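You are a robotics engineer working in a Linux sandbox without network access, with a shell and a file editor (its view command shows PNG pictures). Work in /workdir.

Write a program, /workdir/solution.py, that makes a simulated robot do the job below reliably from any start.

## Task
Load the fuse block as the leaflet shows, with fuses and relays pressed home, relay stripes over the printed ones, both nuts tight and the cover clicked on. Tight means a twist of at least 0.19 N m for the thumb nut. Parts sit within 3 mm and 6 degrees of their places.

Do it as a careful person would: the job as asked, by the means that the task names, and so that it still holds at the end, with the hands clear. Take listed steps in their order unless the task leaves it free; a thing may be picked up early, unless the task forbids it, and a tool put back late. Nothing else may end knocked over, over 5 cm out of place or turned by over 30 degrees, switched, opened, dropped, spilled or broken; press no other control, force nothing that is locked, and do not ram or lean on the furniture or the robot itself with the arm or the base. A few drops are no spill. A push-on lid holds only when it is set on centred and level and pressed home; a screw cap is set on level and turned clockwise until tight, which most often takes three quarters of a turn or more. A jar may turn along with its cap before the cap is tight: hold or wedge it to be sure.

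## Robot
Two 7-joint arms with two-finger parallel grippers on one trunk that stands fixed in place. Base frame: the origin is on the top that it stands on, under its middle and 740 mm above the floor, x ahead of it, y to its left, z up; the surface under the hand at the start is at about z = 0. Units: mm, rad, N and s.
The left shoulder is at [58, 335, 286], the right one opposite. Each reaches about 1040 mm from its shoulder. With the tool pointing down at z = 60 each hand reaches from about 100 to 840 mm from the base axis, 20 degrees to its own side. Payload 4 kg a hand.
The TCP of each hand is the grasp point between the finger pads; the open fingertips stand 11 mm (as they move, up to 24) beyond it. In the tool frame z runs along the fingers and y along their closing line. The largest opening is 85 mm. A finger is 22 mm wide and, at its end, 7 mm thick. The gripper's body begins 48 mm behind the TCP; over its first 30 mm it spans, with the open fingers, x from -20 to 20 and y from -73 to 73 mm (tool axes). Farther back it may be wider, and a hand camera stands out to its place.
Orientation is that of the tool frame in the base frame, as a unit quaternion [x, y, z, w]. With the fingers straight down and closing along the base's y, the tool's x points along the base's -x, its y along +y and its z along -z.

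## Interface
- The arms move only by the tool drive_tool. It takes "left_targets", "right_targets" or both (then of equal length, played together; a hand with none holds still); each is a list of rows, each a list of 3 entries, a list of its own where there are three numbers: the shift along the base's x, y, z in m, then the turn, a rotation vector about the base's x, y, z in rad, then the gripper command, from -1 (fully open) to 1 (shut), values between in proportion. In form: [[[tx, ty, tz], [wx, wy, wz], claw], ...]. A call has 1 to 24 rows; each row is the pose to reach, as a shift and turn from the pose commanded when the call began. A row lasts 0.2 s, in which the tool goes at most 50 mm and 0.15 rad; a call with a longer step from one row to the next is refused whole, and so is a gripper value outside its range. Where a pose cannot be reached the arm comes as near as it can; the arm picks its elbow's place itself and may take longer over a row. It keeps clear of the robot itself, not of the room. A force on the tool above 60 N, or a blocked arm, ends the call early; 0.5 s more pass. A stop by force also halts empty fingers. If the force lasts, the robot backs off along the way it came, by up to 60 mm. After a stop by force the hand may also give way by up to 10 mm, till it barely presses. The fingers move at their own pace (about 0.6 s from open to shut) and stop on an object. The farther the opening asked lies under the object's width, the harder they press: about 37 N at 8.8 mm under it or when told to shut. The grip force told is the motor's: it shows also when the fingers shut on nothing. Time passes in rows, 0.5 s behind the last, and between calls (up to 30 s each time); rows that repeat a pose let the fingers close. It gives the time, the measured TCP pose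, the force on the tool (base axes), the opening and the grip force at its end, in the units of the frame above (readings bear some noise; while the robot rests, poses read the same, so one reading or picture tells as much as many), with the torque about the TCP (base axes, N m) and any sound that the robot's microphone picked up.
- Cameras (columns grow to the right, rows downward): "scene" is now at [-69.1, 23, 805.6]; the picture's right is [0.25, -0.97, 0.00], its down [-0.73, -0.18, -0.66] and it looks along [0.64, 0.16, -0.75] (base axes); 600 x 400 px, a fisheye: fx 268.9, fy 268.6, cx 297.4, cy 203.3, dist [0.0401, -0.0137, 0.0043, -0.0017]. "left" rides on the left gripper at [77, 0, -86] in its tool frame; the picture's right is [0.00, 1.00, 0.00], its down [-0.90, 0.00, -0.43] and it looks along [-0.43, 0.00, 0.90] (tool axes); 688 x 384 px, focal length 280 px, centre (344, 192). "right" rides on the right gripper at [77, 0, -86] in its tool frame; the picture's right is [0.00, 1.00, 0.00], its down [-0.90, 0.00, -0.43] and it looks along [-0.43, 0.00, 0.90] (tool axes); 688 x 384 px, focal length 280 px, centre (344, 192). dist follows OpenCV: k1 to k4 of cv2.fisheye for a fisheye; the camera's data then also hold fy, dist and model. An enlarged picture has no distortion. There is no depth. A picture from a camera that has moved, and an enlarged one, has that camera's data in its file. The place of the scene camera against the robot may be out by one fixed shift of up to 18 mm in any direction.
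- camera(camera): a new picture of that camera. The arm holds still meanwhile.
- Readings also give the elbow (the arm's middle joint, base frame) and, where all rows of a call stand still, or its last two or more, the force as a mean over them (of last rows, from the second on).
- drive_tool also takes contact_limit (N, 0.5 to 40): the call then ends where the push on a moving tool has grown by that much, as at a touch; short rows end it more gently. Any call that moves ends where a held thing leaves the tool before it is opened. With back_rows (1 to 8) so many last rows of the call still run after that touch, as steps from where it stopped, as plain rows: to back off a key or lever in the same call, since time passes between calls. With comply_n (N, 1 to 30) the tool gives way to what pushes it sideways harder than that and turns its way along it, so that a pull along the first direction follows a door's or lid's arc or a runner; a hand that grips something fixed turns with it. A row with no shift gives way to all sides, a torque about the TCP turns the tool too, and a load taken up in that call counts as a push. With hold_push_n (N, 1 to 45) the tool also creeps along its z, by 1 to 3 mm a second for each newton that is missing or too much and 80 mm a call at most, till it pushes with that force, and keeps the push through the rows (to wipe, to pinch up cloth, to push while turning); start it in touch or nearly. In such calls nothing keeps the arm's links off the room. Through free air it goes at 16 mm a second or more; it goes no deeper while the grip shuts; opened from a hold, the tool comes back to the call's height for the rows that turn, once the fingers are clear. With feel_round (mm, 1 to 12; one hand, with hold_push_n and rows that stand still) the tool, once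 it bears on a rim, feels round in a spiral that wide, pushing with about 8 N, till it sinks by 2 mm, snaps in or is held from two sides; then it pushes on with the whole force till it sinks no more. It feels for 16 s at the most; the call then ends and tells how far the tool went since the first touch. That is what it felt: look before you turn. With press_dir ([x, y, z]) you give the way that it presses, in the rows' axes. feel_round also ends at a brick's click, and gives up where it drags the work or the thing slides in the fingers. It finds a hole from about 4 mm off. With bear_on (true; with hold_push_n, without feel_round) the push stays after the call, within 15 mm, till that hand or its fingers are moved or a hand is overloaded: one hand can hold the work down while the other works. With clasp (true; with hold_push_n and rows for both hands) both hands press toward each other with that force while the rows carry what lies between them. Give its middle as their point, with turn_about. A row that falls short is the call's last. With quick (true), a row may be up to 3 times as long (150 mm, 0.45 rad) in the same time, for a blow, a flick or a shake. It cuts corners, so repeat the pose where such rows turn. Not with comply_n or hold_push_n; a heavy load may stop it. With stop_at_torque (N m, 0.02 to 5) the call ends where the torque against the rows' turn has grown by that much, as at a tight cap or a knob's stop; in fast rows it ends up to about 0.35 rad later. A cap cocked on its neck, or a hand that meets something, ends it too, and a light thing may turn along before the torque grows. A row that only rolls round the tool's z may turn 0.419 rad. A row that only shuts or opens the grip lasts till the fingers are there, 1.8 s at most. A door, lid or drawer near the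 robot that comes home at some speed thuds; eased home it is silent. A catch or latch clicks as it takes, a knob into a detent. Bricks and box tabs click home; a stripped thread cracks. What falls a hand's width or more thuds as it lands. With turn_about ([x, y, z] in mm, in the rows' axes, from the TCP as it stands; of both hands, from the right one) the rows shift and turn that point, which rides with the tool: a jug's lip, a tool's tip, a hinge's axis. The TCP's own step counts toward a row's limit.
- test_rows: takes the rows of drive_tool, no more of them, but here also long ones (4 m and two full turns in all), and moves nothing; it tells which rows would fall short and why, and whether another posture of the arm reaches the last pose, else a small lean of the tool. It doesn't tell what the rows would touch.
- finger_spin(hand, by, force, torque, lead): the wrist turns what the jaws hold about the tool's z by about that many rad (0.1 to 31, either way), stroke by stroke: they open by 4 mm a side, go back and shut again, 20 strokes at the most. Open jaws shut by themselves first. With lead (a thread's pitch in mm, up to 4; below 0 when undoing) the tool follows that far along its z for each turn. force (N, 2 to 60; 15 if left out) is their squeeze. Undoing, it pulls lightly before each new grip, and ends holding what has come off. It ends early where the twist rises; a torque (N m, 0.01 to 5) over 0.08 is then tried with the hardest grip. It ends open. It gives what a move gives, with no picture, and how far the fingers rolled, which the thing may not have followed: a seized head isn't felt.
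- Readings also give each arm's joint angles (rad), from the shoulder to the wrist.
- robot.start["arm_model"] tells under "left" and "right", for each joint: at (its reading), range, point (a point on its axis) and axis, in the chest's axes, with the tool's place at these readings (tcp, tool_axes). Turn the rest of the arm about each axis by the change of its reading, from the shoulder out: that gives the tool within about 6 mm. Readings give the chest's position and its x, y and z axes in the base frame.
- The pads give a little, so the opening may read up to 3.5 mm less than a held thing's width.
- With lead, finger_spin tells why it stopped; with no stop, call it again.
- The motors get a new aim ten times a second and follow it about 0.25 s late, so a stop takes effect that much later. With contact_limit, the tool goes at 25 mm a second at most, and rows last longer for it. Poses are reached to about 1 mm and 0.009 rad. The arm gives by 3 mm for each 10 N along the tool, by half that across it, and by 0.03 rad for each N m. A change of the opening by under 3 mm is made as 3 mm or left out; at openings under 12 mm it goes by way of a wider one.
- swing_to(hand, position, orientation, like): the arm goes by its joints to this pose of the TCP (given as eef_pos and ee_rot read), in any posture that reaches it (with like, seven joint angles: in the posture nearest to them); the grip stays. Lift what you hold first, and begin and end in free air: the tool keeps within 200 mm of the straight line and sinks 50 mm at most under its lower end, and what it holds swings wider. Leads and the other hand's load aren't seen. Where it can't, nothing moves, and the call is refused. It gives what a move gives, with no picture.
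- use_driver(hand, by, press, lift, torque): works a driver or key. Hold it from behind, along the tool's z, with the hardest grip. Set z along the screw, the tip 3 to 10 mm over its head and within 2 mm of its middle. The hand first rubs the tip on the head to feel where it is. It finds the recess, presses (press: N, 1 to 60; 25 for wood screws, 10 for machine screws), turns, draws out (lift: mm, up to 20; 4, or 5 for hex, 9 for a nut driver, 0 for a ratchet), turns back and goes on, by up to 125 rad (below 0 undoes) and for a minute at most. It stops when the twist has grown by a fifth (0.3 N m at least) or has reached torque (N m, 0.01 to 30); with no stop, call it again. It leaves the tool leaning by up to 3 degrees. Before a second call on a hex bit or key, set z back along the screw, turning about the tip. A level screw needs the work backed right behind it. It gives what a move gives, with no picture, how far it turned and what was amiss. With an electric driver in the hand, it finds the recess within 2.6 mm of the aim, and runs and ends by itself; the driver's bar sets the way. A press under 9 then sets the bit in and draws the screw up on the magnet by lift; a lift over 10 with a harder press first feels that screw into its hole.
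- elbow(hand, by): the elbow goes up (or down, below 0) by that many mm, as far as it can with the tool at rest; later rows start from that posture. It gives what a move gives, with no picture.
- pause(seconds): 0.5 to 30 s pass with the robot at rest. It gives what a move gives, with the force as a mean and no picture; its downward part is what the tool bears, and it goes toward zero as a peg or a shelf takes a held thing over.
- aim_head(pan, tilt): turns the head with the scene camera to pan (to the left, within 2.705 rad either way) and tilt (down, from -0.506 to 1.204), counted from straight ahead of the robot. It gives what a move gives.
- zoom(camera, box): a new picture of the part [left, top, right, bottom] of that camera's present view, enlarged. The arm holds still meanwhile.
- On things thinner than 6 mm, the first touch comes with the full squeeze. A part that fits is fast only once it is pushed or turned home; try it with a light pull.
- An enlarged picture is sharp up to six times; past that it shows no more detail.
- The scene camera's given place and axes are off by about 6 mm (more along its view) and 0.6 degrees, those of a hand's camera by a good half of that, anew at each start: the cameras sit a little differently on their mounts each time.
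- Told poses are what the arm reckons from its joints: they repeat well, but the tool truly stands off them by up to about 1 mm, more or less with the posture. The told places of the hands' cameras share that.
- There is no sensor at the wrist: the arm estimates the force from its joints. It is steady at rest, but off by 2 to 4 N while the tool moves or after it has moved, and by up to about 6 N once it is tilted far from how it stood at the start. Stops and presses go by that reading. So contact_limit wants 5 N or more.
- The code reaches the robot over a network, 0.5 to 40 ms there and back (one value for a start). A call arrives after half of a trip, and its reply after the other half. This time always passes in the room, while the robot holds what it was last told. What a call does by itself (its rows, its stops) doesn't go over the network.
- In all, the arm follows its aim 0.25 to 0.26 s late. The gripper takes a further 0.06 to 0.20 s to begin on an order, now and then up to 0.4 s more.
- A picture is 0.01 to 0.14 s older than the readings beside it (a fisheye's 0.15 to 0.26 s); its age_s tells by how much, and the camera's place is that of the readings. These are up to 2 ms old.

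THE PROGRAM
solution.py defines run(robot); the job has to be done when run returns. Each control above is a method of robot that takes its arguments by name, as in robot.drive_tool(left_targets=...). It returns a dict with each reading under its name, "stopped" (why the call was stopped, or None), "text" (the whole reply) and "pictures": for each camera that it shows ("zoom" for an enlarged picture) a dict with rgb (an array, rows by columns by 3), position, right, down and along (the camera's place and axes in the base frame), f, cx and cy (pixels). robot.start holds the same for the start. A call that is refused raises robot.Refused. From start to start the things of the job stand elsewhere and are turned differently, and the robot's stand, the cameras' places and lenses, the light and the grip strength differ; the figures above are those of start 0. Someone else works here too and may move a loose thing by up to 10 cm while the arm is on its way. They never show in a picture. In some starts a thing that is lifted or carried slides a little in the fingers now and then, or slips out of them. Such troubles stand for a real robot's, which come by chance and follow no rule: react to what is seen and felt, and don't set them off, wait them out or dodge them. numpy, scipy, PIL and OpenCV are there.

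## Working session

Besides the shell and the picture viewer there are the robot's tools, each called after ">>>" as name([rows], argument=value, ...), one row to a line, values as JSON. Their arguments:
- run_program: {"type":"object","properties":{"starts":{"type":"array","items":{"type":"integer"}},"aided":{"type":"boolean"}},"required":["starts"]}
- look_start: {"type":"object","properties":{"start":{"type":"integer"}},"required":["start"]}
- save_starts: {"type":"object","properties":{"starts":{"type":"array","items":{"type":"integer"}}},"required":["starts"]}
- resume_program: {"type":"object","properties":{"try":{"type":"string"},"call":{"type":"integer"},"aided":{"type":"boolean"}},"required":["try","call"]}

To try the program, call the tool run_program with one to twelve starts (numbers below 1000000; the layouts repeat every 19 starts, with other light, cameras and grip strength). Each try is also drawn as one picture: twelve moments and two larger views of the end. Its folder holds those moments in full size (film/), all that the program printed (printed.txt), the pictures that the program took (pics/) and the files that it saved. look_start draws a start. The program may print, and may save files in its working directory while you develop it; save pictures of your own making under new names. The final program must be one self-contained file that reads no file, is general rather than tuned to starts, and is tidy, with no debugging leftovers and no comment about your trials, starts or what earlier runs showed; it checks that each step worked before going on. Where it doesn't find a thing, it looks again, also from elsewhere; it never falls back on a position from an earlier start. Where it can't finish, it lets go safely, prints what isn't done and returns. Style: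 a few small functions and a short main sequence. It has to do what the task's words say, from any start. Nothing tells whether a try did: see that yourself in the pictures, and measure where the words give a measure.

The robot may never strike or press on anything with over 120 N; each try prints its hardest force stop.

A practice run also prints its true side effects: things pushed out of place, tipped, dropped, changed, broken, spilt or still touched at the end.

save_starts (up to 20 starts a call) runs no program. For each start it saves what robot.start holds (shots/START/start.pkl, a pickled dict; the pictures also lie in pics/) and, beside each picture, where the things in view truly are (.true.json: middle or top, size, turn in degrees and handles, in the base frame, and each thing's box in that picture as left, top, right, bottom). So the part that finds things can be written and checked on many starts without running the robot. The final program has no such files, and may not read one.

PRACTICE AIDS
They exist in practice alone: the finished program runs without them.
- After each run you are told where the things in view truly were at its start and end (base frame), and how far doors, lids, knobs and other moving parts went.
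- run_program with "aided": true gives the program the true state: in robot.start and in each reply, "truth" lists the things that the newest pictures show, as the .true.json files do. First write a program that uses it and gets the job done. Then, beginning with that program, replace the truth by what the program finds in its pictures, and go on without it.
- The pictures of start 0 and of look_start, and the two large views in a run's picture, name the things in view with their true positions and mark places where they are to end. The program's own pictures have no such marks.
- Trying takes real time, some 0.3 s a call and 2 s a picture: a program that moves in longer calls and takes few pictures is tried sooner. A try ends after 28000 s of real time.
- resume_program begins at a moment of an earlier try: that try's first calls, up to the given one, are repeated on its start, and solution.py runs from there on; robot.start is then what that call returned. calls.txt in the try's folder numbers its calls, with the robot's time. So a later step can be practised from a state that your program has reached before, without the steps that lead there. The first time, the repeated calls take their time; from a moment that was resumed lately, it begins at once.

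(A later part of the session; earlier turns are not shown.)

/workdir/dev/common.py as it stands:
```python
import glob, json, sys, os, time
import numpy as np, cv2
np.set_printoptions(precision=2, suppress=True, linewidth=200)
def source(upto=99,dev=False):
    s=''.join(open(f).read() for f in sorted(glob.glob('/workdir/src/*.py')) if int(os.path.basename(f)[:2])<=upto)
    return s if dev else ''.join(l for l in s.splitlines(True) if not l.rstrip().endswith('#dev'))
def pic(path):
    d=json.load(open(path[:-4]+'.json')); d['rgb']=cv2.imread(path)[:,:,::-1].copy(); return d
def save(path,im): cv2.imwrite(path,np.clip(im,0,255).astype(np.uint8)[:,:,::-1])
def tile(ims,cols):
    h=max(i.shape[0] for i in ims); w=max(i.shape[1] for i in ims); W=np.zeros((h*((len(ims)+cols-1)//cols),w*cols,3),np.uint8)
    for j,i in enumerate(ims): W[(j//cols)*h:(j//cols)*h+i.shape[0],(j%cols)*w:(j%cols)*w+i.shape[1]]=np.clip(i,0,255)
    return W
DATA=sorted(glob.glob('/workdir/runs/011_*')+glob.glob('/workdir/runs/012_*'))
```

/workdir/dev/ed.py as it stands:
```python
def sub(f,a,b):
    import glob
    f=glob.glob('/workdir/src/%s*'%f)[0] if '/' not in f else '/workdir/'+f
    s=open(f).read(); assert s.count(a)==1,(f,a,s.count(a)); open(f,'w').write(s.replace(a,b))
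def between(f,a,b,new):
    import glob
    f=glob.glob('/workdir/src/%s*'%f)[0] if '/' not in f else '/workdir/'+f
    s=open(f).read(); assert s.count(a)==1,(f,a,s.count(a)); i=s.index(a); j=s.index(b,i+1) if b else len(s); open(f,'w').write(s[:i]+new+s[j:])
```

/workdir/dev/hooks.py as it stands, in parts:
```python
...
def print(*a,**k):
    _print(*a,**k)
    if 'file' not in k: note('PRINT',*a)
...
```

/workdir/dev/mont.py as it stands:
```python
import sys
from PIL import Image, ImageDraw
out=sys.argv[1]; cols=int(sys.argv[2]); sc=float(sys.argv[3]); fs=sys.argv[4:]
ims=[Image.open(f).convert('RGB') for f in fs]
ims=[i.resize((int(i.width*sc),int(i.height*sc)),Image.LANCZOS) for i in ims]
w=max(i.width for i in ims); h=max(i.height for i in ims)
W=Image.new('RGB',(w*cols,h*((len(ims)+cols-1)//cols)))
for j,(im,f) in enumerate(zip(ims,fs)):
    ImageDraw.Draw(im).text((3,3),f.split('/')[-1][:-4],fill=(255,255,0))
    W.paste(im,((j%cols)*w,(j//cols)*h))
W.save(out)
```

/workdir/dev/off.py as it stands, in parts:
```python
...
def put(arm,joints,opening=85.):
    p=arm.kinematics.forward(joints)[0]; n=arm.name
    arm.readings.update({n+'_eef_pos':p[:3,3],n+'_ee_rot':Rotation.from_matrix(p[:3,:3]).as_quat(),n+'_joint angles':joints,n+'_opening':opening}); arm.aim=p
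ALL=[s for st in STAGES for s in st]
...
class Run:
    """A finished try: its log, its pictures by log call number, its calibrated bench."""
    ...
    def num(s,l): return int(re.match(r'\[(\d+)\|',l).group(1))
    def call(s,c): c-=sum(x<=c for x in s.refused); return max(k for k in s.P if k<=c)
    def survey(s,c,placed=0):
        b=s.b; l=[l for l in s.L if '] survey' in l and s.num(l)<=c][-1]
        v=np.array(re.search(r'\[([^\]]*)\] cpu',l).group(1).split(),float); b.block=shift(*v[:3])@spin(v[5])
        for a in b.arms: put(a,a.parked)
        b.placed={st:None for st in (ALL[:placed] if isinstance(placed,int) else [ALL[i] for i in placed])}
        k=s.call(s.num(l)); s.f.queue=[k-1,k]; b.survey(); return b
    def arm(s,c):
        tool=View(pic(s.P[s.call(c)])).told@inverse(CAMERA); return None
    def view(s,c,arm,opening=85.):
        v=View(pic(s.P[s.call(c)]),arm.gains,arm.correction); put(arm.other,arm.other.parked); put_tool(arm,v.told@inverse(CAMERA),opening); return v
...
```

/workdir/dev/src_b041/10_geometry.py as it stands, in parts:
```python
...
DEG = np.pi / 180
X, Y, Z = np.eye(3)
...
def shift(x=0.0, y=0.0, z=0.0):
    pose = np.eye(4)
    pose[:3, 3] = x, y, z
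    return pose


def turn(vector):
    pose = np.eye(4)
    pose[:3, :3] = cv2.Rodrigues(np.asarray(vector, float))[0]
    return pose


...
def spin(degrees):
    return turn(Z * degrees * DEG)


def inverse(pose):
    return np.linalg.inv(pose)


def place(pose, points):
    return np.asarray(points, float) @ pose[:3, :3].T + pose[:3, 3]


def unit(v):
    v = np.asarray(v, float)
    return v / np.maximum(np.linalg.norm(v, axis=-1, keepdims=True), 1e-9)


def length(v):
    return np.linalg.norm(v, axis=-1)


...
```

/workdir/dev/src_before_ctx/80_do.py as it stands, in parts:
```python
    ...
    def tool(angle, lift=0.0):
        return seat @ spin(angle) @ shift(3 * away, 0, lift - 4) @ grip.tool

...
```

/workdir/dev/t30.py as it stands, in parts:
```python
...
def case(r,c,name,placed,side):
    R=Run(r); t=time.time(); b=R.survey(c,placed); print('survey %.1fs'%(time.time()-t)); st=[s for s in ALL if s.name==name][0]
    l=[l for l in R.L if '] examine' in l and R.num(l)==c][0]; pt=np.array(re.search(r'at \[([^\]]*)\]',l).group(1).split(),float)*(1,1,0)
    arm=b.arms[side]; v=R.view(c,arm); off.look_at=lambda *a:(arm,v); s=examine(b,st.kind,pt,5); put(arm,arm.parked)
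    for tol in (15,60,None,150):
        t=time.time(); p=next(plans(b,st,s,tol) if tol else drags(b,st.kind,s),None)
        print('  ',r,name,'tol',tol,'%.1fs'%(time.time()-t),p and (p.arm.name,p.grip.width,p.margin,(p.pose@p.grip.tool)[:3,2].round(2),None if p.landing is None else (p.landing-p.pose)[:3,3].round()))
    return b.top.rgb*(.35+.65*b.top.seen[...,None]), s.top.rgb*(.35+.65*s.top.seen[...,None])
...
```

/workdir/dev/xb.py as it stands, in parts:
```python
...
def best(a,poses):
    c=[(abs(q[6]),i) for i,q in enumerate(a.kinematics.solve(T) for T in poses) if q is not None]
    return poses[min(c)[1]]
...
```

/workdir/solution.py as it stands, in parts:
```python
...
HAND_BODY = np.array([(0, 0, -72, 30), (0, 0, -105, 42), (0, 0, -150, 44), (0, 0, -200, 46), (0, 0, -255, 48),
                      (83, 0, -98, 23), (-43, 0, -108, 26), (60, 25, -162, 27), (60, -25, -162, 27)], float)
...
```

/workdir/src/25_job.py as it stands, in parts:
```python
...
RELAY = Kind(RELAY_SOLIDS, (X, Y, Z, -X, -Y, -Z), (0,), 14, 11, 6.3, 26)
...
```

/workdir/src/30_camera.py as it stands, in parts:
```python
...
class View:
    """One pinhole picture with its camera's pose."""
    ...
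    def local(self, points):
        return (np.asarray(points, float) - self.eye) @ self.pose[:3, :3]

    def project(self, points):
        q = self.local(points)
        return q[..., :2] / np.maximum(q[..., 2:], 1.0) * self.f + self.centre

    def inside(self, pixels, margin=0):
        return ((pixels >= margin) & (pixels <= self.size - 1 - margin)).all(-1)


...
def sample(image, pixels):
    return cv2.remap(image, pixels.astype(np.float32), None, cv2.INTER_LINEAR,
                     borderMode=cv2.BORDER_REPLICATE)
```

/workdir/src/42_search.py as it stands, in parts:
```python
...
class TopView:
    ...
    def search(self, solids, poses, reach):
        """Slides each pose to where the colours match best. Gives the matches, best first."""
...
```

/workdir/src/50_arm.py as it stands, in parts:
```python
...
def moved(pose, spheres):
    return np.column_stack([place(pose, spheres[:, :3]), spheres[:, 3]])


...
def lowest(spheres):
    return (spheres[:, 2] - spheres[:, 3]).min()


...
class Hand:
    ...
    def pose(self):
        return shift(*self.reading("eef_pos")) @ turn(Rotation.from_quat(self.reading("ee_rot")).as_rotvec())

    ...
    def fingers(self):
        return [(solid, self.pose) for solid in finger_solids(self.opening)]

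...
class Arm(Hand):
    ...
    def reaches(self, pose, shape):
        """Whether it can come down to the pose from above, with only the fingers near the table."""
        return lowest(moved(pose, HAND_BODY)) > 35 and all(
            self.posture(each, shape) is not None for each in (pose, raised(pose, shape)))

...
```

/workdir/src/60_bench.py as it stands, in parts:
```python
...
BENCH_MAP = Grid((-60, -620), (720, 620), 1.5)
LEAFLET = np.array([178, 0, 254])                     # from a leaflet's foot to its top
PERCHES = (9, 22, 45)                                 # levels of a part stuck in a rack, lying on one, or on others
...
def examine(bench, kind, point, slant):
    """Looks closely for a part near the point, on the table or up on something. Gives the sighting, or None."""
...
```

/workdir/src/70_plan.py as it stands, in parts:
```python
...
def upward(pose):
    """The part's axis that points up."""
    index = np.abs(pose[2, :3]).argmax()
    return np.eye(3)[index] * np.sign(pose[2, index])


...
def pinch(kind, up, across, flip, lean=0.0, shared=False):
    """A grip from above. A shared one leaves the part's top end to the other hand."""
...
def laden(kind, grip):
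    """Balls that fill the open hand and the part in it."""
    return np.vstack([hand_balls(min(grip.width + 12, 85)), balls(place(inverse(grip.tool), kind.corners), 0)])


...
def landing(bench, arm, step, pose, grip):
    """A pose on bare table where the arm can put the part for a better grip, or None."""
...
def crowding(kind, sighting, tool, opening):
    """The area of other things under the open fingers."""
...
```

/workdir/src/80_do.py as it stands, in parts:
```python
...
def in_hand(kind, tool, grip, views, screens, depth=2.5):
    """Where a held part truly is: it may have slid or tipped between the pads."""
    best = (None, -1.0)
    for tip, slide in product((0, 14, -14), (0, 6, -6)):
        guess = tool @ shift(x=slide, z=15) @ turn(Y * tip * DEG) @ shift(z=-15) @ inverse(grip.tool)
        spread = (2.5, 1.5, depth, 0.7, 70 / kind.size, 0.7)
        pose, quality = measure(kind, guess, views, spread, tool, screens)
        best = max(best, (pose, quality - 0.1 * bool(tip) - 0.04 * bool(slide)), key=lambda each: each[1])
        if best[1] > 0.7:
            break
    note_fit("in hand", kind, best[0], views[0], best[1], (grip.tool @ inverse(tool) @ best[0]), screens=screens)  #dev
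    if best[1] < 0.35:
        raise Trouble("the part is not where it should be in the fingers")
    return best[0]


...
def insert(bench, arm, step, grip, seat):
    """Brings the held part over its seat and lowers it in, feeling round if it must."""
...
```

View /workdir/pics/m.png

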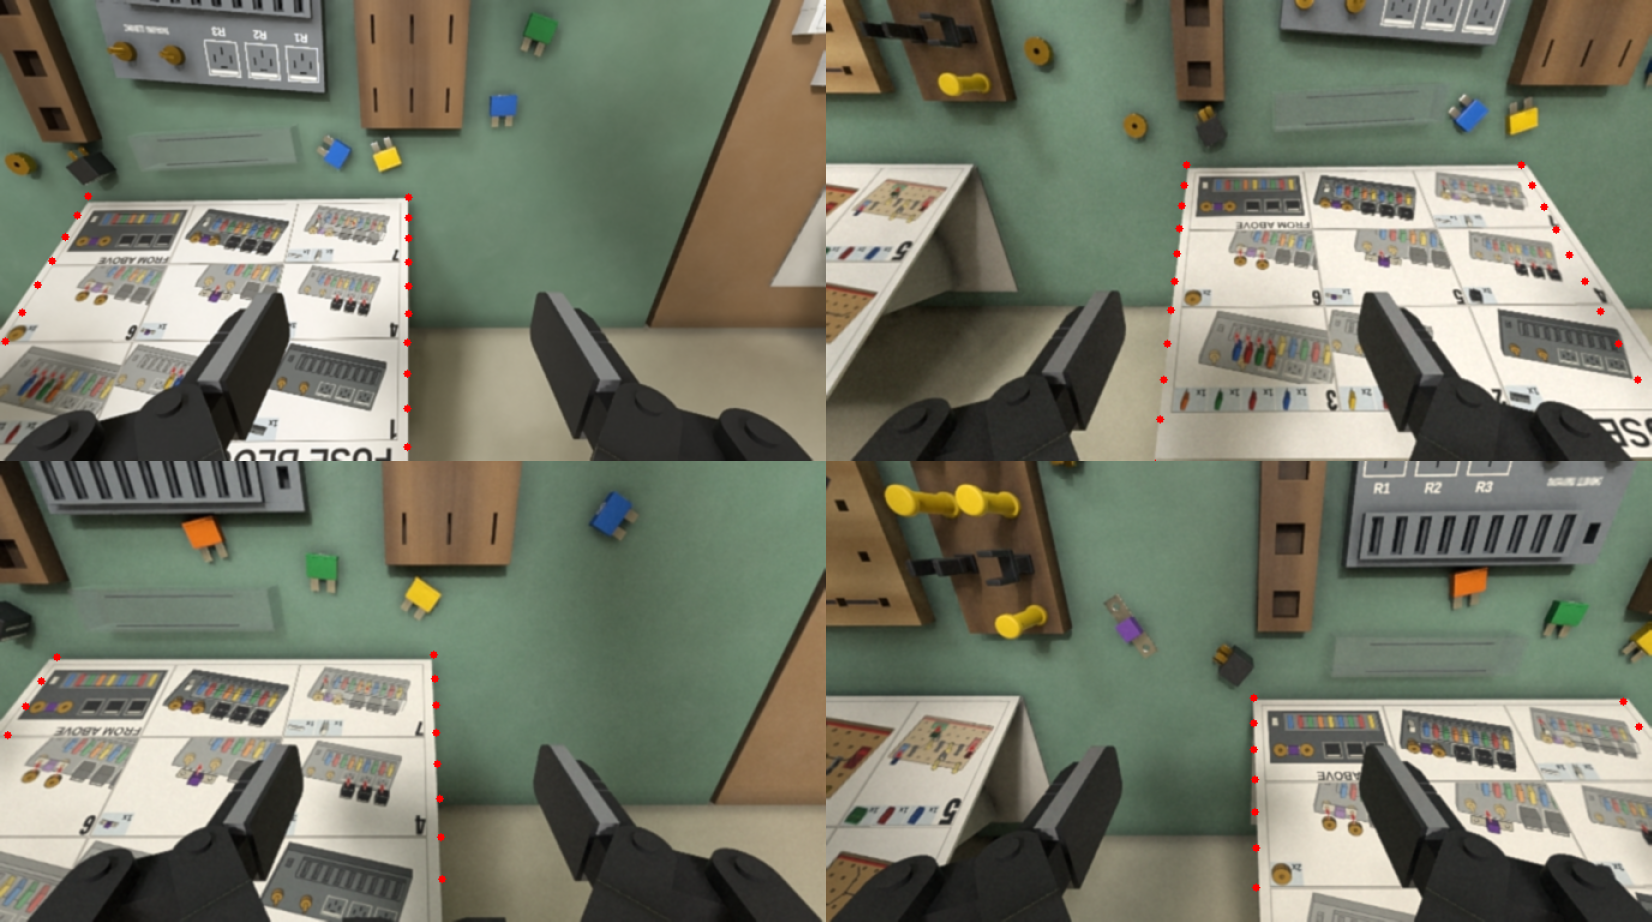

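```bash
cd /workdir; cat > dev/t37.py <<'E'
import sys; sys.path.insert(0,'/workdir/dev')
from off import *
import off
off.note=lambda *a:None
for r in ('045_start65','045_start56','045_start54','045_start59','045_start43'):
  R=Run(r); b=R.survey(R.surveys[0]); c=b.room[1].corners; base=c[c[:,2]<1]; x0=base[:,0].min(); fr=base[base[:,0]<x0+25]; yc=(fr[:,1].min()+fr[:,1].max())/2
  views=[View(pic(R.dir+'/pics/000_%s.png'%a.name),a.gains,a.correction) for a in b.arms]
  k=R.call(R.surveys[0]); views+=[View({**p,'position':np.array(p['position'])+b.offset},b.gains) for p in (pic(R.P[k-1]),pic(R.P[k]))]
  def score(p):
    x,y,w,ang,yaw=p; tot=0
    P=shift(x,y)@spin(yaw); up=np.array([np.cos(ang*DEG),0,np.sin(ang*DEG)]); t=np.linspace(5,200,60)[:,None]; s=np.linspace(-w+5,w-5,60)[:,None]
    for pts,out in ((t*up+w*Y,Y),(t*up-w*Y,-Y),(s*Y,-up)):
      for v in views:
        a=v.project(place(P,pts-2.5*out)); o=v.project(place(P,pts+2.5*out)); ok=v.inside(a,2)&v.inside(o,2)
        if ok.any(): g=v.rgb.mean(2); tot+=np.clip(sample(g,a[ok][None])-sample(g,o[ok][None]),-20,60).sum()
    return -tot
  from scipy.optimize import differential_evolution as de
  res=de(score,[(x0-8,x0+25),(yc-25,yc+25),(200,225),(50,75),(-5,5)],seed=1,maxiter=60,popsize=12,tol=1e-4,polish=False)
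  print(r,x0,res.x.round(1),round(res.fun))
  x,y,w,ang,yaw=res.x; P=shift(x,y)@spin(yaw); up=np.array([np.cos(ang*DEG),0,np.sin(ang*DEG)])
  p=pic(R.P[2]); p['position']=np.array(p['position'])+b.offset; g=p['rgb'].mean(2).astype(np.float32)
  def fish(pt):
    q=View(p).local(pt); th=np.arctan2(length(q[:2]),q[2]); d=p['dist']; th=th*(1+d[0]*th**2+d[1]*th**4+d[2]*th**6); return unit(q[:2])*th*p['f']+(p['cx']-.5,p['cy']-.5)
  T=np.arange(240,380,3.); prof=np.array([[sample(g,fish(place(P,t*up+s*Y))[None,None])[0,0] for t in T] for s in np.linspace(-w+10,w-10,30)])
  d=np.median(np.diff(prof,axis=1),0); print('   length',T[d.argmin()]+1.5)
E
python3 dev/t37.py
```

```text
Still running in the background as job /tmp/bash_jobs.1000/2e3221d5ed8e (pid 10251).
```

```bash
kill -- -$(cat /tmp/bash_jobs.1000/2e3221d5ed8e/pid); cd /workdir; sed -i 's/g=v.rgb.mean(2); tot/g=v.g; tot/; s/^  def score(p):/  for v in views: v.g=np.ascontiguousarray(v.rgb.mean(2))\n  def score(p):/' dev/t37.py; time timeout 500 python3 -u dev/t37.py
```

```text
045_start65 472.5 [475.4  28.3 212.   61.4   0.9] -29380
   length 304.5
045_start56 460.5 [468.9 -76.6 209.9  59.6   2.1] -25636
   length 301.5
045_start54 526.5 [530.3  39.7 210.8  60.4  -0.7] -27565
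   length 304.5
045_start59 522.0 [527.   30.  211.4  60.2  -0.5] -29333
   length 301.5
045_start43 514.5 [518.9 -31.4 210.8  61.6  -0.5] -27846
   length 304.5
real	0m46.486s
user	0m45.931s
sys	0m2.006s
```

```bash
cd /workdir; PYTHONPATH=dev python3 - <<'E'
from ed import *
sub('60','np.array([178, 0, 254])','np.array([146, 0, 266])')
E
cd runs/045_start69; python3 ../../dev/mont.py ../../pics/m.png 3 0.9 d197* d198* d199* d201* d203* d205*
```

```text
(no output)
```

View /workdir/pics/m.png

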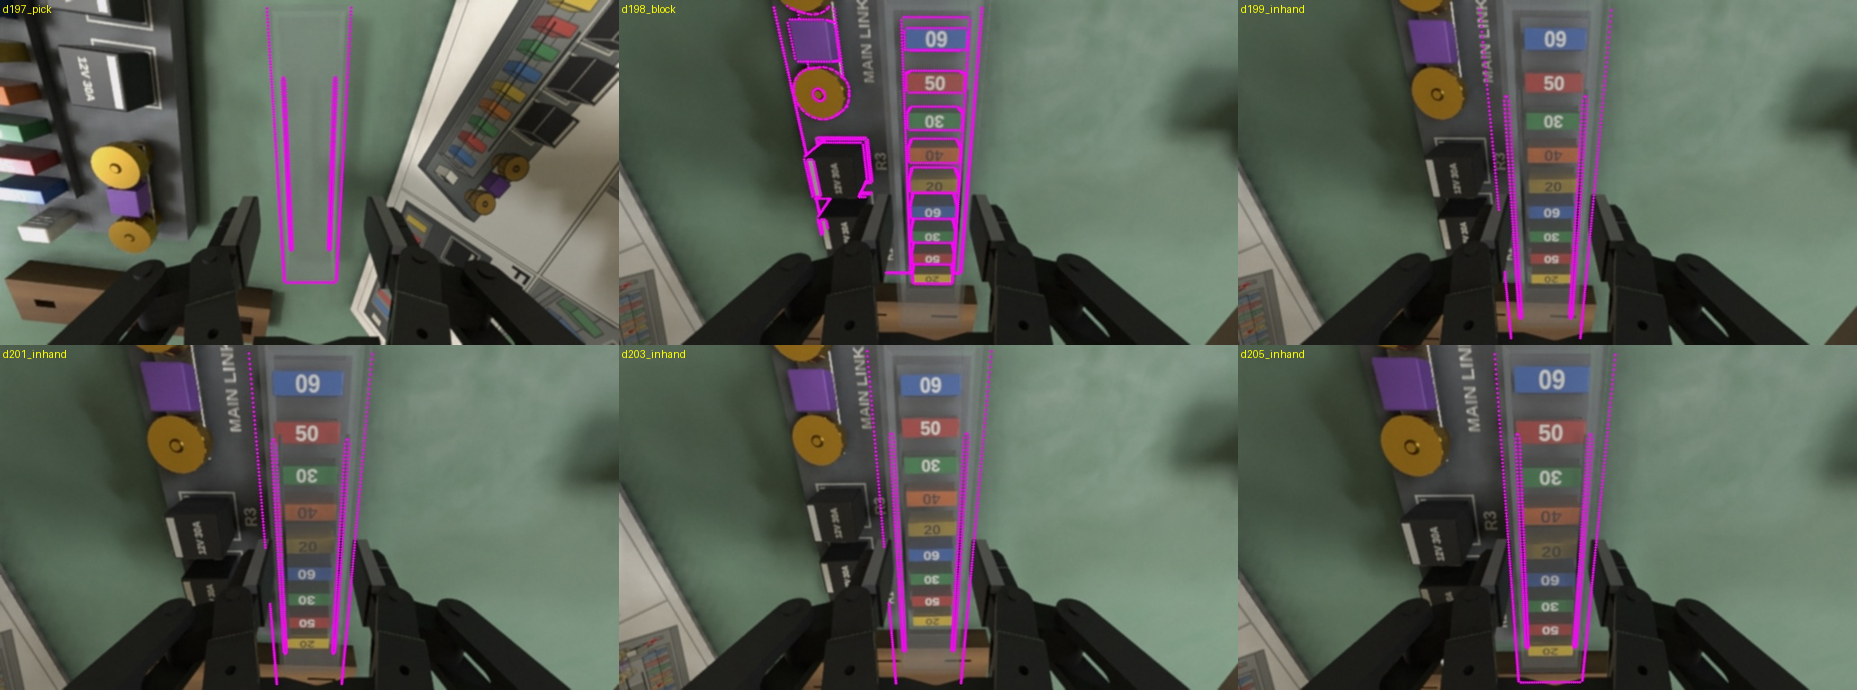

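```bash
cd /workdir; cat > dev/touch2.py <<'E'
import sys,glob,re,collections
D=collections.defaultdict(list)
for d in sorted(glob.glob('/workdir/runs/%s*'%sys.argv[1])):
    name=None; cur=None
    for l in open(d+'/log.txt'):
        m=re.search(r'PLAN (.*?) (left|right) ',l)
        if m: name=re.sub(r' \d$','',m.group(1)).split()[-1]; cur=None
        if '] in hand' in l: q=float(re.search(r' q ([\d.-]+)',l).group(1)); pic=l.split()[3]
        m=re.search(r'\] touch ([\d.-]+) \[([^\]]*)\]',l)
        if m:
            if cur is None: cur=[d[-2:]+':'+pic,q]; D[name].append(cur)
            cur.append((round(float(m.group(1)),1),round(float(m.group(2).split()[2]),1)))
import numpy as np
for k,v in D.items():
    print(k,len(v),'q med %.2f min %.2f'%(np.median([x[1] for x in v]),min(x[1] for x in v)),'first touch pct',np.percentile([x[2][0] for x in v],[5,25,50,75,95]))
    for x in v:
        if len(x)>3 or x[1]<.6: print('    ',*x)
E
python3 dev/touch2.py '04[15]'
```

```text
fuse 210 q med 0.78 min 0.48 first touch pct [ 4.     5.6    6.95   8.3   13.955]
     40:d083 0.79 (16.8, 16.8) (6.5, 5.3)
     41:d018 0.63 (11.6, 11.6) (7.2, 4.2)
     45:d070 0.49 (15.3, 15.3) (8.4, 3.3)
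     46:d085 0.8 (9.4, 9.5) (8.5, 3.8)
     47:d064 0.59 (8.2, 3.9)
     53:d026 0.68 (17.1, 17.1) (5.6, 3.3)
     43:d007 0.59 (6.7, 2.4)
     43:d054 0.78 (15.1, 15.1) (11.0, 4.5)
     49:d077 0.76 (9.7, 9.2) (9.1, 4.5)
     52:d007 0.57 (7.0, 3.0)
     52:d047 0.78 (9.0, 9.0) (6.8, 4.8)
     52:d076 0.84 (8.8, 8.8) (8.2, 3.5)
     54:d032 0.62 (14.3, 14.3) (8.1, 4.0)
     55:d048 0.48 (7.3, 6.1)
     55:d064 0.57 (14.7, 6.7)
     56:d069 0.66 (13.4, 13.3) (8.5, 4.3)
     57:d061 0.83 (13.3, 13.3) (6.3, 4.0)
     59:d007 0.58 (6.4, 5.2)
     66:d013 0.78 (13.9, 13.9) (5.1, 4.1)
     66:d031 0.72 (11.7, 11.7) (9.3, 4.9)
     66:d049 0.74 (14.8, 14.7) (9.8, 4.2)
     69:d031 0.61 (17.3, 17.3) (6.1, 4.1)
     69:d064 0.64 (13.0, 13.0) (6.7, 3.7)
relay 71 q med 0.90 min 0.54 first touch pct [ 3.1   5.15  7.8   9.3  10.3 ]
     38:d110 0.84 (21.3, 21.3) (15.4, 15.3)
     38:d123 0.9 (8.8, 8.7) (11.2, 10.2)
     40:d102 0.91 (8.4, 8.4) (5.9, 5.1)
     41:d114 0.92 (10.1, 10.1) (8.0, 4.3)
     42:d111 0.82 (7.4, 7.3) (3.8, 3.1)
     44:d085 0.91 (10.4, 10.4) (11.2, 11.2)
     45:d100 0.84 (6.9, 6.9) (7.3, 3.0)
     45:d113 0.9 (8.3, 8.3) (11.3, 11.1)
     47:d105 0.88 (7.8, 7.6) (10.7, 3.7)
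     47:d118 0.9 (8.7, 8.5) (11.3, 11.3)
     50:d095 0.82 (9.7, 9.7) (10.5, 3.5)
     51:d095 0.92 (8.4, 8.4) (6.8, 4.6)
     51:d113 0.91 (10.0, 10.0) (6.5, 5.0)
     53:d101 0.93 (10.2, 10.2) (6.4, 3.8)
     53:d111 0.92 (7.7, 7.8) (10.1, 4.0)
     43:d091 0.85 (8.1, 8.0) (7.9, 4.1)
     48:d100 0.9 (9.0, 9.0) (8.1, 4.3)
     49:d095 0.92 (9.3, 9.3) (6.8, 5.0)
     49:d105 0.92 (8.4, 8.4) (8.1, 4.1)
     52:d086 0.9 (9.7, 9.7) (6.6, 4.1)
     52:d107 0.9 (7.8, 7.8) (5.4, 4.6)
     54:d088 0.91 (8.1, 8.0) (7.4, 3.9)
     54:d098 0.8 (9.8, 9.8) (7.7, 4.2)
     55:d105 0.92 (9.3, 9.3) (10.6, 4.2)
     55:d115 0.93 (8.1, 8.1) (5.9, 3.9)
     56:d087 0.86 (10.4, 10.3) (4.8, 4.0)
     56:d108 0.85 (10.1, 10.1) (7.5, 3.8)
     57:d107 0.88 (9.0, 9.1) (7.9, 3.7)
     57:d120 0.88 (9.5, 9.5) (7.3, 3.9)
     59:d098 0.92 (10.2, 10.2) (6.2, 3.1)
     65:d130 0.91 (9.6, 9.6) (7.0, 3.8)
     65:d154 0.91 (8.3, 8.3) (11.2, 3.3)
     66:d105 0.97 (9.9, 9.7) (11.2, 11.7)
     66:d129 0.54 (14.3, 7.0)
     69:d095 0.9 (8.0, 7.9) (7.9, 3.7)
link 23 q med 0.82 min 0.66 first touch pct [-1.67 -0.9  -0.6  -0.25  1.52]
nut 46 q med 0.82 min 0.69 first touch pct [-0.8   -0.5   -0.15   0.2    0.675]
     41:d130 0.71 (12.5, 12.4) (-0.1, -0.1)
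puller 25 q med 0.60 min 0.37 first touch pct [-1.62 -0.2   3.9  12.   12.4 ]
     38:d239 0.55 (-0.0, -0.0)
     39:d169 0.56 (-0.4, -0.4)
     40:d828 0.43 (-1.3, -1.3)
     41:d186 0.54 (12.1, 12.1) (12.9, 12.9)
     42:d184 0.51 (3.9, -0.2)
     44:d171 0.37 (12.5, 12.5) (-0.4, -0.4)
     45:d193 0.51 (-1.8, -1.8)
     46:d196 0.47 (12.4, 12.4) (12.7, 12.7) (43.3, 30.4) (35.2, 23.8) (42.5, 30.0) (27.7, 25.4) (42.3, 31.3) (32.0, 11.7)
     47:d373 0.43 (12.0, 12.2) (14.5, 14.5) (12.1, 12.0) (16.4, 15.9) (16.6, 16.6) (13.0, 13.0) (8.2, 8.2) (16.4, 16.4)
     47:d418 0.47 (11.6, 11.4) (12.8, 12.8)
     50:d181 0.62 (10.2, 10.0) (0.1, 0.1)
     51:d189 0.52 (-1.7, -1.7)
     53:d181 0.59 (0.3, 0.3)
     57:d194 0.74 (12.0, 12.1) (-0.5, -0.5)
     65:d229 0.66 (12.1, 12.1) (-0.2, -0.2)
cover 24 q med 0.83 min 0.51 first touch pct [1.13 1.4  1.7  2.05 3.52]
     69:d199 0.51 (21.9, 21.8) (11.2, 11.2) (16.2, 9.3) (7.1, 7.1)
```

```bash
cd /workdir; cat dev/t29.py; grep -n "link\|PRINT" runs/045_start66/log.txt | cut -c1-170 | sed -n 5,20p
```

```text
import sys; sys.path.insert(0,'/workdir/dev')
from off import *
import off; off.note=lambda *a:None; off.note_fit=lambda *a,**k:None
cases=[]
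for d in sorted(glob.glob('/workdir/runs/041*')):
    R=Run(os.path.basename(d)); name=''
    for i,l in enumerate(R.L):
        if ' PLAN ' in l: name,side=re.search(r'PLAN (.*?) (left|right)',l).groups(); k=0; lie=False
        if '] pick' in l: lie='up [0. 0. 1.]' not in l
        if name=='fuse puller' and 'in hand' in l and 'block' in R.L[i-1] and k==0 and not lie:
            k=1; arm=R.b.arms[side=='right']; v=R.view(R.num(l),arm,16.5); cases.append((v,arm.pose,arm.fingers()))
grip=pinch(PULLER,Z,Y,1)
for tag,head in (('box',[(12,18,13),(12,18,38)]),('b1',[(12,18,13),(12,18,37),(10,16,38)]),('b2',[(12,18,13),(12,18,36),(9,15,38)]),('b3',[(12,18,13),(12,18,35),(7,14,38)]),('thin',[(11,18,13),(11,18,36),(8,15,38)]),('short',[(12,18,13),(12,18,34),(9,15,36)])):
    PULLER.solids=[stack('ivory',head),box('ivory',8.8,15.6,0,13)]; ims=[]; T=[]
    for v,tool,fi in cases:
        guess=tool@inverse(grip.tool); p0,q0=measure(PULLER,guess,[v],(2.5,1.5,.8,.7,70/38,.7),tool,fi); p=in_hand(PULLER,tool,grip,[v],fi,0.8); e=inverse(guess)@p
        T.append((q0,*e[:3,3],np.degrees(rotation_between(np.eye(4),e))[1])); c=v.project(place(guess,PULLER.middle)).astype(int); ims.append(overlay(v,PULLER.solids,p,fi)[max(0,c[1]-110):c[1]+90,max(0,c[0]-100):c[0]+100])
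    T=np.array(T); print(tag,'mean',T.mean(0),'sd',T.std(0),'minq',T[:,0].min().round(2))
    if tag=='b2': sheet(ims,7,1.3)
263:[978|1572] PRINT relay 3: the part is no longer there
284:[1058|1696] PLAN main link right w 18.0 m 6 z [-0.37  0.34 -0.87] landing (array([ 230., -260.,    0.]), array([0., 0., 1.]))
291:[1080|1739] PLAN main link left w 18.0 m 6 z [-0.  0. -1.] landing None
294:[1091|1760] PRINT main link: stopped (left hand): the held thing left the tool; the commanded pose is now the measured one
299:[1105|1779] PLAN main link right w 0 m 0 z [-0. -0. -1.] landing (array([ 263., -172.,    0.]), array([0., 0., 1.]))
301:[1110|1787] PRINT main link: the part is no longer there
308:[1123|1807] PLAN main link right w 0 m 0 z [ 0.  0. -1.] landing (array([ 268., -190.,    0.]), array([0., 0., 1.]))
310:[1128|1817] PRINT main link: the part is no longer there
315:[1138|1833] PLAN main link right w 0 m 0 z [-0.  0. -1.] landing (array([ 263., -164.,    0.]), array([0., 0., 1.]))
340:[1224|1986] PLAN main link right w 0 m 0 z [-0. -0. -1.] landing (array([ 248., -141.,    9.]), array([0., 1., 0.]))
363:[1309|2123] PLAN main link right w 0 m 0 z [ 0. -0. -1.] landing (array([281., -90.,   9.]), array([0., 1., 0.]))
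386:[1395|2261] PLAN main link right w 0 m 0 z [-0. -0. -1.] landing (array([ 231., -132.,    9.]), array([0., 1., 0.]))
417:[1535|2497] PLAN main link right w 0 m 0 z [-0. -0. -1.] landing (array([286., -84.,   9.]), array([0., 1., 0.]))
440:[1624|2641] PLAN main link right w 0 m 0 z [-0. -0. -1.] landing (array([ 253., -139.,    9.]), array([0., 1., 0.]))
466:[1726|2808] PLAN main link right w 0 m 0 z [ 0. -0. -1.] landing (array([250., -70.,   9.]), array([0., 1., 0.]))
497:[1863|3041] PLAN main link right w 0 m 0 z [-0. -0. -1.] landing (array([ 261., -130.,    9.]), array([0., 1., 0.]))
```

```bash
cd /workdir; PYTHONPATH=dev python3 - <<'E'
from ed import *
sub('80','''    for tip, slide in product((0, 14, -14), (0, 6, -6)):
        guess = tool @ shift(x=slide, z=15) @ turn(Y * tip * DEG) @ shift(z=-15) @ inverse(grip.tool)
''','''    for drop, tip, slide in product((0, 7, 14), (0, 14, -14), (0, 6, -6)):
        guess = tool @ shift(x=slide, z=15) @ turn(Y * tip * DEG) @ shift(z=drop - 15) @ inverse(grip.tool)
''')
sub('80','''quality - 0.1 * bool(tip) - 0.04 * bool(slide))''','''quality - 0.1 * bool(tip) - 0.04 * bool(slide) - 0.12 * bool(drop))''')
E
cat > dev/t39.py <<'E'
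import sys; sys.path.insert(0,'/workdir/dev')
from off import *
import off; off.note=lambda *a:None
Q=[]; off.note_fit=lambda t,k,p,v,q,*a,**kw:Q.append(q)
for d in sorted(glob.glob('/workdir/runs/%s*'%sys.argv[1])):
    R=Run(os.path.basename(d)); name=''
    for i,l in enumerate(R.L):
        if ' PLAN ' in l: name,side=re.search(r'PLAN (.*?) (left|right)',l).groups(); k=0
        if '] pick' in l: lie='up [0. 0. 1.]' not in l
        if name and '] in hand' in l and '] block' in R.L[i-1] and k==0:
            k=1; q0=float(re.search(r' q ([\d.-]+)',l).group(1))
            if q0>.7: continue
            st=[s for s in ALL if s.name==name][0]; arm=R.b.arms[(side=='right')!=lie]; grip=pinch(st.kind,Z,Y,1)
            v=R.view(R.num(l),arm,grip.width-1.5); tool=arm.pose; best=None
            for flip in ((1,-1) if st.kind is RELAY else (1,)):
                grip=pinch(st.kind,Z,Y,flip); t=time.time()
                try: p=in_hand(st.kind,tool,grip,[v],arm.fingers(),.8)
                except Trouble: continue
                if best is None or Q[-1]>best[0]: best=(Q[-1],(grip.tool@inverse(tool)@p)[:3,3])
            touch=[x for x in R.L[i:i+8] if '] touch' in x]
            print(d[-2:],l.split()[3],name,q0,'->',best and (round(best[0],2),best[1].round(1)),touch and touch[0].split()[2],'%.1fs'%(time.time()-t),'<<<' if best and best[1][2]<-4 else '')
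E
time python3 dev/t39.py 045
```

```text
43 d007 yellow fuse 1 0.59 -> (np.float64(0.65), array([ 1.2,  0.2, -0.3])) 6.72 0.4s 
43 d027 green fuse 3 0.67 -> (np.float64(0.63), array([ 3.3,  0.2, -0.5])) 7.0 0.5s 
48 d026 green fuse 3 0.64 -> (np.float64(0.69), array([-1.3,  0.2,  0.1])) 5.73 0.5s 
48 d038 blue fuse 4 0.7 -> (np.float64(0.72), array([-0.6, -0.3, -0.1])) 6.99 0.0s 
48 d046 yellow fuse 5 0.67 -> (np.float64(0.66), array([-2.3, -0.3,  0.1])) 7.67 0.4s 
48 d185 fuse puller 0.67 -> (np.float64(0.69), array([ 0.9, -0.1, -0.1])) -0.27 0.4s 
49 d010 yellow fuse 1 0.69 -> (np.float64(0.7), array([-0.3, -0.6, -0.6])) 14.01 0.1s 
49 d179 fuse puller 0.68 -> (np.float64(0.64), array([-1.4,  0.1,  0.1])) 1.19 0.4s 
52 d007 yellow fuse 1 0.57 -> (np.float64(0.62), array([-1. , -0.4, -0. ])) 7.0 0.4s 
52 d181 fuse puller 0.65 -> (np.float64(0.6), array([-1.1, -0.1,  0.1])) 12.11 0.4s 
54 d007 yellow fuse 1 0.66 -> (np.float64(0.76), array([-1.1, -0.3, -0.1])) 5.61 0.0s 
54 d032 blue fuse 4 0.62 -> (np.float64(0.76), array([-1.2, -0.4, -0.8])) 14.3 0.1s 
54 d151 nut 2 0.69 -> (np.float64(0.65), array([ 0.1, -0.3,  0.2])) 6.07 0.4s 
54 d180 fuse puller 0.63 -> (np.float64(0.68), array([-0.5,  0. , -0.5])) 11.67 0.4s 
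55 d026 green fuse 3 0.68 -> (np.float64(0.71), array([-2.9, -0.3, -0.1])) 3.7 0.1s 
55 d040 blue fuse 4 0.6 -> (np.float64(0.65), array([-0.5, -0.4, -0.4])) 15.56 0.5s 
55 d048 yellow fuse 5 0.48 -> (np.float64(0.68), array([-2.2, -0.3,  0.2])) 7.28 0.4s 
55 d064 green fuse 7 0.57 -> (np.float64(0.65), array([-1.9, -0.4, -0.2])) 14.73 0.4s 
56 d007 yellow fuse 1 0.69 -> (np.float64(0.67), array([-2.1, -0.4,  0. ])) 4.9 0.4s 
56 d023 green fuse 3 0.62 -> (np.float64(0.69), array([-1.4, -0.1, -0.1])) 13.72 0.5s 
56 d069 red fuse 8 0.66 -> (np.float64(0.68), array([-0.8, -0.4, -0.3])) 13.36 0.4s 
59 d007 yellow fuse 1 0.58 -> (np.float64(0.75), array([ 0.4, -0.5, -0.2])) 6.41 0.0s 
59 d046 yellow fuse 5 0.65 -> (np.float64(0.69), array([-0.6, -0.5, -0. ])) 5.81 0.4s 
59 d406 main link 0.66 -> (np.float64(0.77), array([ 1. ,  0.8, -0.5])) -0.64 0.0s 
65 d057 blue fuse 4 0.66 -> (np.float64(0.74), array([-0.8,  0.3,  0.2])) 4.72 0.0s 
65 d229 fuse puller 0.66 -> (np.float64(0.62), array([0.2, 0.1, 0. ])) 12.1 0.4s 
66 d041 blue fuse 4 0.62 -> (np.float64(0.66), array([ 1.6,  0.4, -0.3])) 6.28 0.5s 
66 d129 relay 3 0.54 -> (np.float64(0.8), array([ 1.3,  0. , -6.8])) 14.35 0.2s <<<
69 d023 green fuse 3 0.66 -> (np.float64(0.68), array([-0.5, -0.2,  0.2])) 6.02 0.5s 
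69 d031 blue fuse 4 0.61 -> (np.float64(0.7), array([-0.1, -0.5, -0. ])) 17.32 0.0s 
69 d064 green fuse 7 0.64 -> (np.float64(0.73), array([ 0.3, -0.3, -0.3])) 12.98 0.0s 
69 d127 nut 1 0.7 -> (np.float64(0.73), array([ 1.1,  0.1, -0.1])) 0.03 0.0s 
69 d192 fuse puller 0.6 -> (np.float64(0.55), array([-0.7,  0. , -0.1])) 11.84 0.4s 
69 d199 cover 0.51 -> (np.float64(0.61), array([ -3.1,   0.1, -15.4])) 21.86 0.8s <<<
real	0m22.255s
user	0m25.004s
sys	0m1.403s
```

```bash
cd /workdir; sed -n 288,345p runs/045_start66/log.txt | grep -v "spots\|find" | cut -c1-175
```

```text
[1077|1732] survey d135 [ 377.2 -209.4    0.     0.     0.    88.7] cpu 67.59
[1080|1739] examine d136 q 0.84 at [ 229.8 -262.2    8.5] up [0. 0. 1.] 462.48 0.62794393 0
[1080|1739] PLAN main link left w 18.0 m 6 z [-0.  0. -1.] landing None
[1086|1752] pick d137 q 0.84 at [ 230.2 -260.2    8.4] up [0. 0. 1.] 1 [ 0. -0.  1.]
[1091|1760]   call left swing_to heard: thud | stopped (left hand): the held thing left the tool; the commanded pose is now the measured one
[1091|1760] PRINT main link: stopped (left hand): the held thing left the tool; the commanded pose is now the measured one
[1098|1770] survey d138 [ 377.2 -209.4    0.     0.     0.    88.7] cpu 69.39
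[1105|1779] examine d139 q 0.62 at [ 319.5 -192.1    8.5] up [0. 0. 1.] 450.64 0.6061909 0
[1105|1779] PLAN main link right w 0 m 0 z [-0. -0. -1.] landing (array([ 263., -172.,    0.]), array([0., 0., 1.]))
[1110|1787] pick d140 q 0.22 at [ 318.5 -192.7    7.9] up [0. 0. 1.] 2 [0.01 0.02 1.  ]
[1110|1787] PRINT main link: the part is no longer there
[1117|1797] survey d141 [ 377.2 -209.4    0.     0.     0.    88.7] cpu 71.13
[1120|1802] examine d142 q 0.52 at [ 318.2 -185.3    8.5] up [0. 0. 1.] 455.15 0.61457413 0
[1123|1807] examine d143 q 0.57 at [ 328.4 -190.5    8.5] up [0. 0. 1.] 513.61 0.60789895 0
[1123|1807] PLAN main link right w 0 m 0 z [ 0.  0. -1.] landing (array([ 268., -190.,    0.]), array([0., 0., 1.]))
[1128|1817] pick d144 q 0.22 at [ 325.3 -189.4    8.3] up [0. 0. 1.] 2 [0.04 0.03 1.  ]
[1128|1817] PRINT main link: the part is no longer there
[1135|1826] survey d145 [ 377.2 -209.4    0.     0.     0.    88.7] cpu 73.38
[1138|1833] examine d146 q 0.59 at [ 319.4 -184.8    8.5] up [0. 0. 1.] 421.48 0.5837632 0
[1138|1833] PLAN main link right w 0 m 0 z [-0.  0. -1.] landing (array([ 263., -164.,    0.]), array([0., 0., 1.]))
[1143|1849] pick d147 q 0.69 at [ 320.1 -181.5   26.7] up [0. 0. 1.] 2 [-0.1  -0.05  0.99]
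[1145|1853]   call right drive_tool stopped in row 9 (right hand): CONTACT
[1146|1854] drag [ 318.2 -178.9   59.6] [-0.3 -0.2 10.5]
[1147|1858] dragged [ 262.5 -158.1   35.8] [ 0.5 -2.   0.8]
[1154|1872] survey d148 [ 377.2 -209.4    0.     0.     0.    88.7] cpu 75.22
[1157|1879] examine d149 q 0.72 at [ 285.7 -180.7    9. ] up [0. 1. 0.] 190.23 0.5008715 0
[1160|1882] examine d150 q 0.61 at [ 285.4 -179.7    8.9] up [0. 1. 0.] 79.6 0.10554289 0
[1205|1962] examine d151 q 0.66 at [ 286.  -180.1    9. ] up [0. 1. 0.] 171.34 0.3910162 0
[1224|1986] examine d152 q 0.82 at [ 285.8 -179.4    9. ] up [0. 1. 0.] 265.11 0.5697694 0
[1224|1986] PLAN main link right w 0 m 0 z [-0. -0. -1.] landing (array([ 248., -141.,    9.]), array([0., 1., 0.]))
[1227|1992] pick d153 q 0.89 at [ 285.8 -179.1    8.7] up [0. 1. 0.] 1 [-0.    1.    0.01]
[1230|1997] drag [ 286.6 -178.7   42. ] [-0.6 -1.1 10. ]
[1231|2001] dragged [ 241.8 -140.3   42. ] [ 3.7 -1.5  8.8]
[1238|2011] survey d154 [ 377.1 -209.4    0.     0.     0.    88.7] cpu 80.73
```

```bash
cd /workdir/runs/045_start66; python3 ../../dev/mont.py ../../pics/m.png 3 0.8 d139* d140* d147* d149* d151* d152*
```

```text
(no output)
```

View /workdir/pics/m.png

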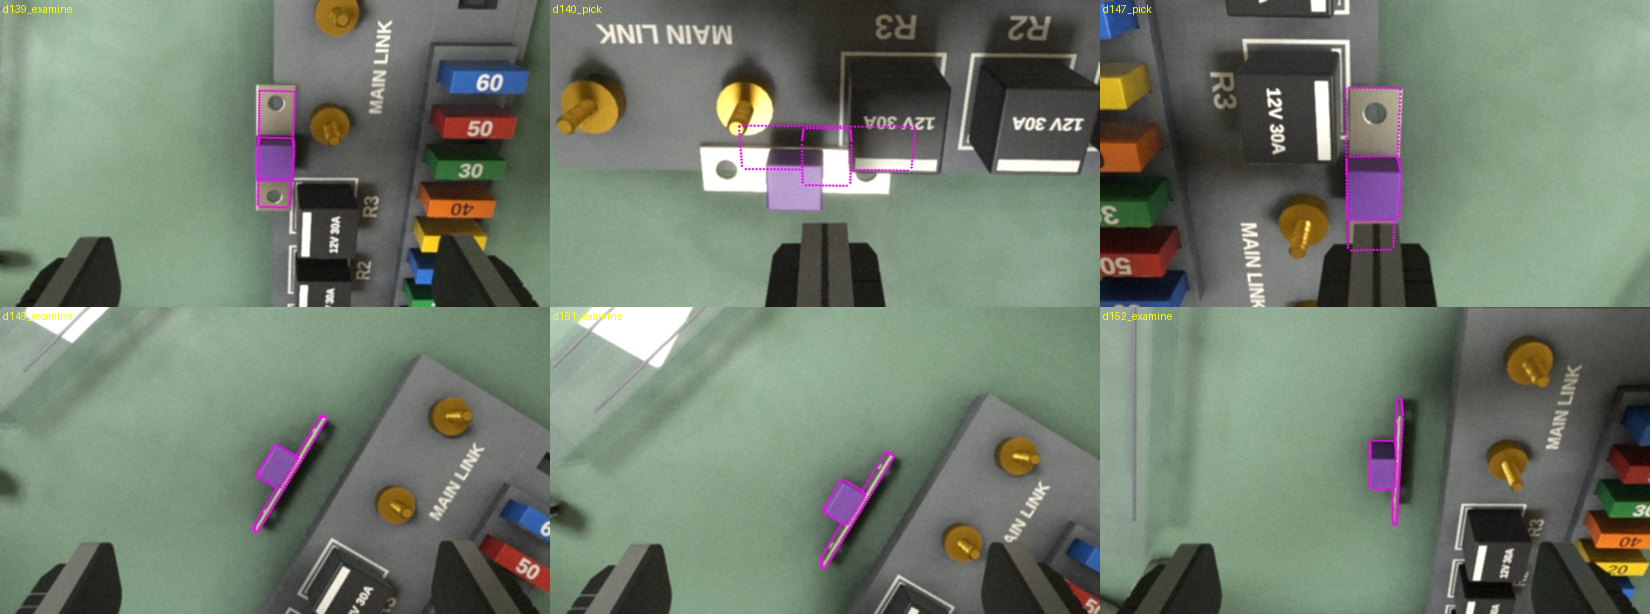

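```bash
cd /workdir; cat > dev/t40.py <<'E'
import sys; sys.path.insert(0,'/workdir/dev')
from off import *
import off
R=Run('045_start66'); st=ALL[12]; kind=st.kind
for c in (1309,1395,1624):
    b=R.survey(c,12); l=[l for l in R.L if '] examine' in l and R.num(l)==c][0]; pt=np.array(re.search(r'at \[([^\]]*)\]',l).group(1).split(),float)*(1,1,0)
    best=None
    for arm in b.arms:
        v=R.view(c,arm); off.look_at=lambda *a:(arm,v); s=examine(b,kind,pt,5); put(arm,arm.parked)
        if s: best=s
    s=best; up=upward(s.pose)
    for lean,flip,arm in product((45,-45),(1,-1),b.arms):
        g=pinch(kind,up,X,flip,lean); tool=s.pose@g.tool
        print(lean,flip,arm.name,'crowd',[crowding(kind,s,tool,g.width+2*m) for m in (6,3)],'low',lowest(moved(tool,HAND_BODY)).round(),'reach',arm.reaches(tool,laden(kind,g)),'Z.z',(Z@g.tool[:3,2]).round(2),'landing',landing(b,arm,st,s.pose,g) is not None if Z@g.tool[:3,2]<0 else '-')
E
python3 dev/t40.py | grep -v "find\|Z.z 0"
```

```text
examine q 0.82 [ 244.9 -142.6    9. ] [0. 1. 0.] 226.8065185546875 0.47498748 0
examine q 0.84 [ 242.6 -142.3    9. ] [0. 1. 0.] 211.99606323242188 0.4469662 0
45 1 left crowd [np.float64(0.0), np.float64(0.0)] low 8.0 reach False Z.z -0.71 landing False
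45 1 right crowd [np.float64(0.0), np.float64(0.0)] low 8.0 reach False Z.z -0.71 landing False
45 -1 left crowd [np.float64(0.0), np.float64(0.0)] low 40.0 reach True Z.z -0.71 landing False
45 -1 right crowd [np.float64(0.0), np.float64(0.0)] low 40.0 reach False Z.z -0.71 landing False
examine q 0.72 [270.8 -93.4   9. ] [0. 1. 0.] 233.6214599609375 0.48620492 0
examine q 0.81 [268.5 -93.1   9. ] [0. 1. 0.] 237.95083618164062 0.49738884 0
45 1 left crowd [np.float64(0.0), np.float64(0.0)] low 8.0 reach False Z.z -0.71 landing False
45 1 right crowd [np.float64(0.0), np.float64(0.0)] low 8.0 reach False Z.z -0.71 landing False
45 -1 left crowd [np.float64(0.0), np.float64(0.0)] low 41.0 reach True Z.z -0.71 landing False
45 -1 right crowd [np.float64(0.0), np.float64(0.0)] low 41.0 reach False Z.z -0.71 landing False
examine q 0.8 [276.7 -86.9   8.9] [0. 1. 0.] 237.66441345214844 0.49803942 0
examine q 0.85 [274.4 -86.6   9. ] [0. 1. 0.] 235.3837432861328 0.50587523 0
45 1 left crowd [np.float64(0.0), np.float64(0.0)] low 8.0 reach False Z.z -0.71 landing False
45 1 right crowd [np.float64(0.0), np.float64(0.0)] low 8.0 reach False Z.z -0.71 landing False
45 -1 left crowd [np.float64(0.0), np.float64(0.0)] low 40.0 reach True Z.z -0.71 landing False
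45 -1 right crowd [np.float64(0.0), np.float64(0.0)] low 40.0 reach False Z.z -0.71 landing False
```

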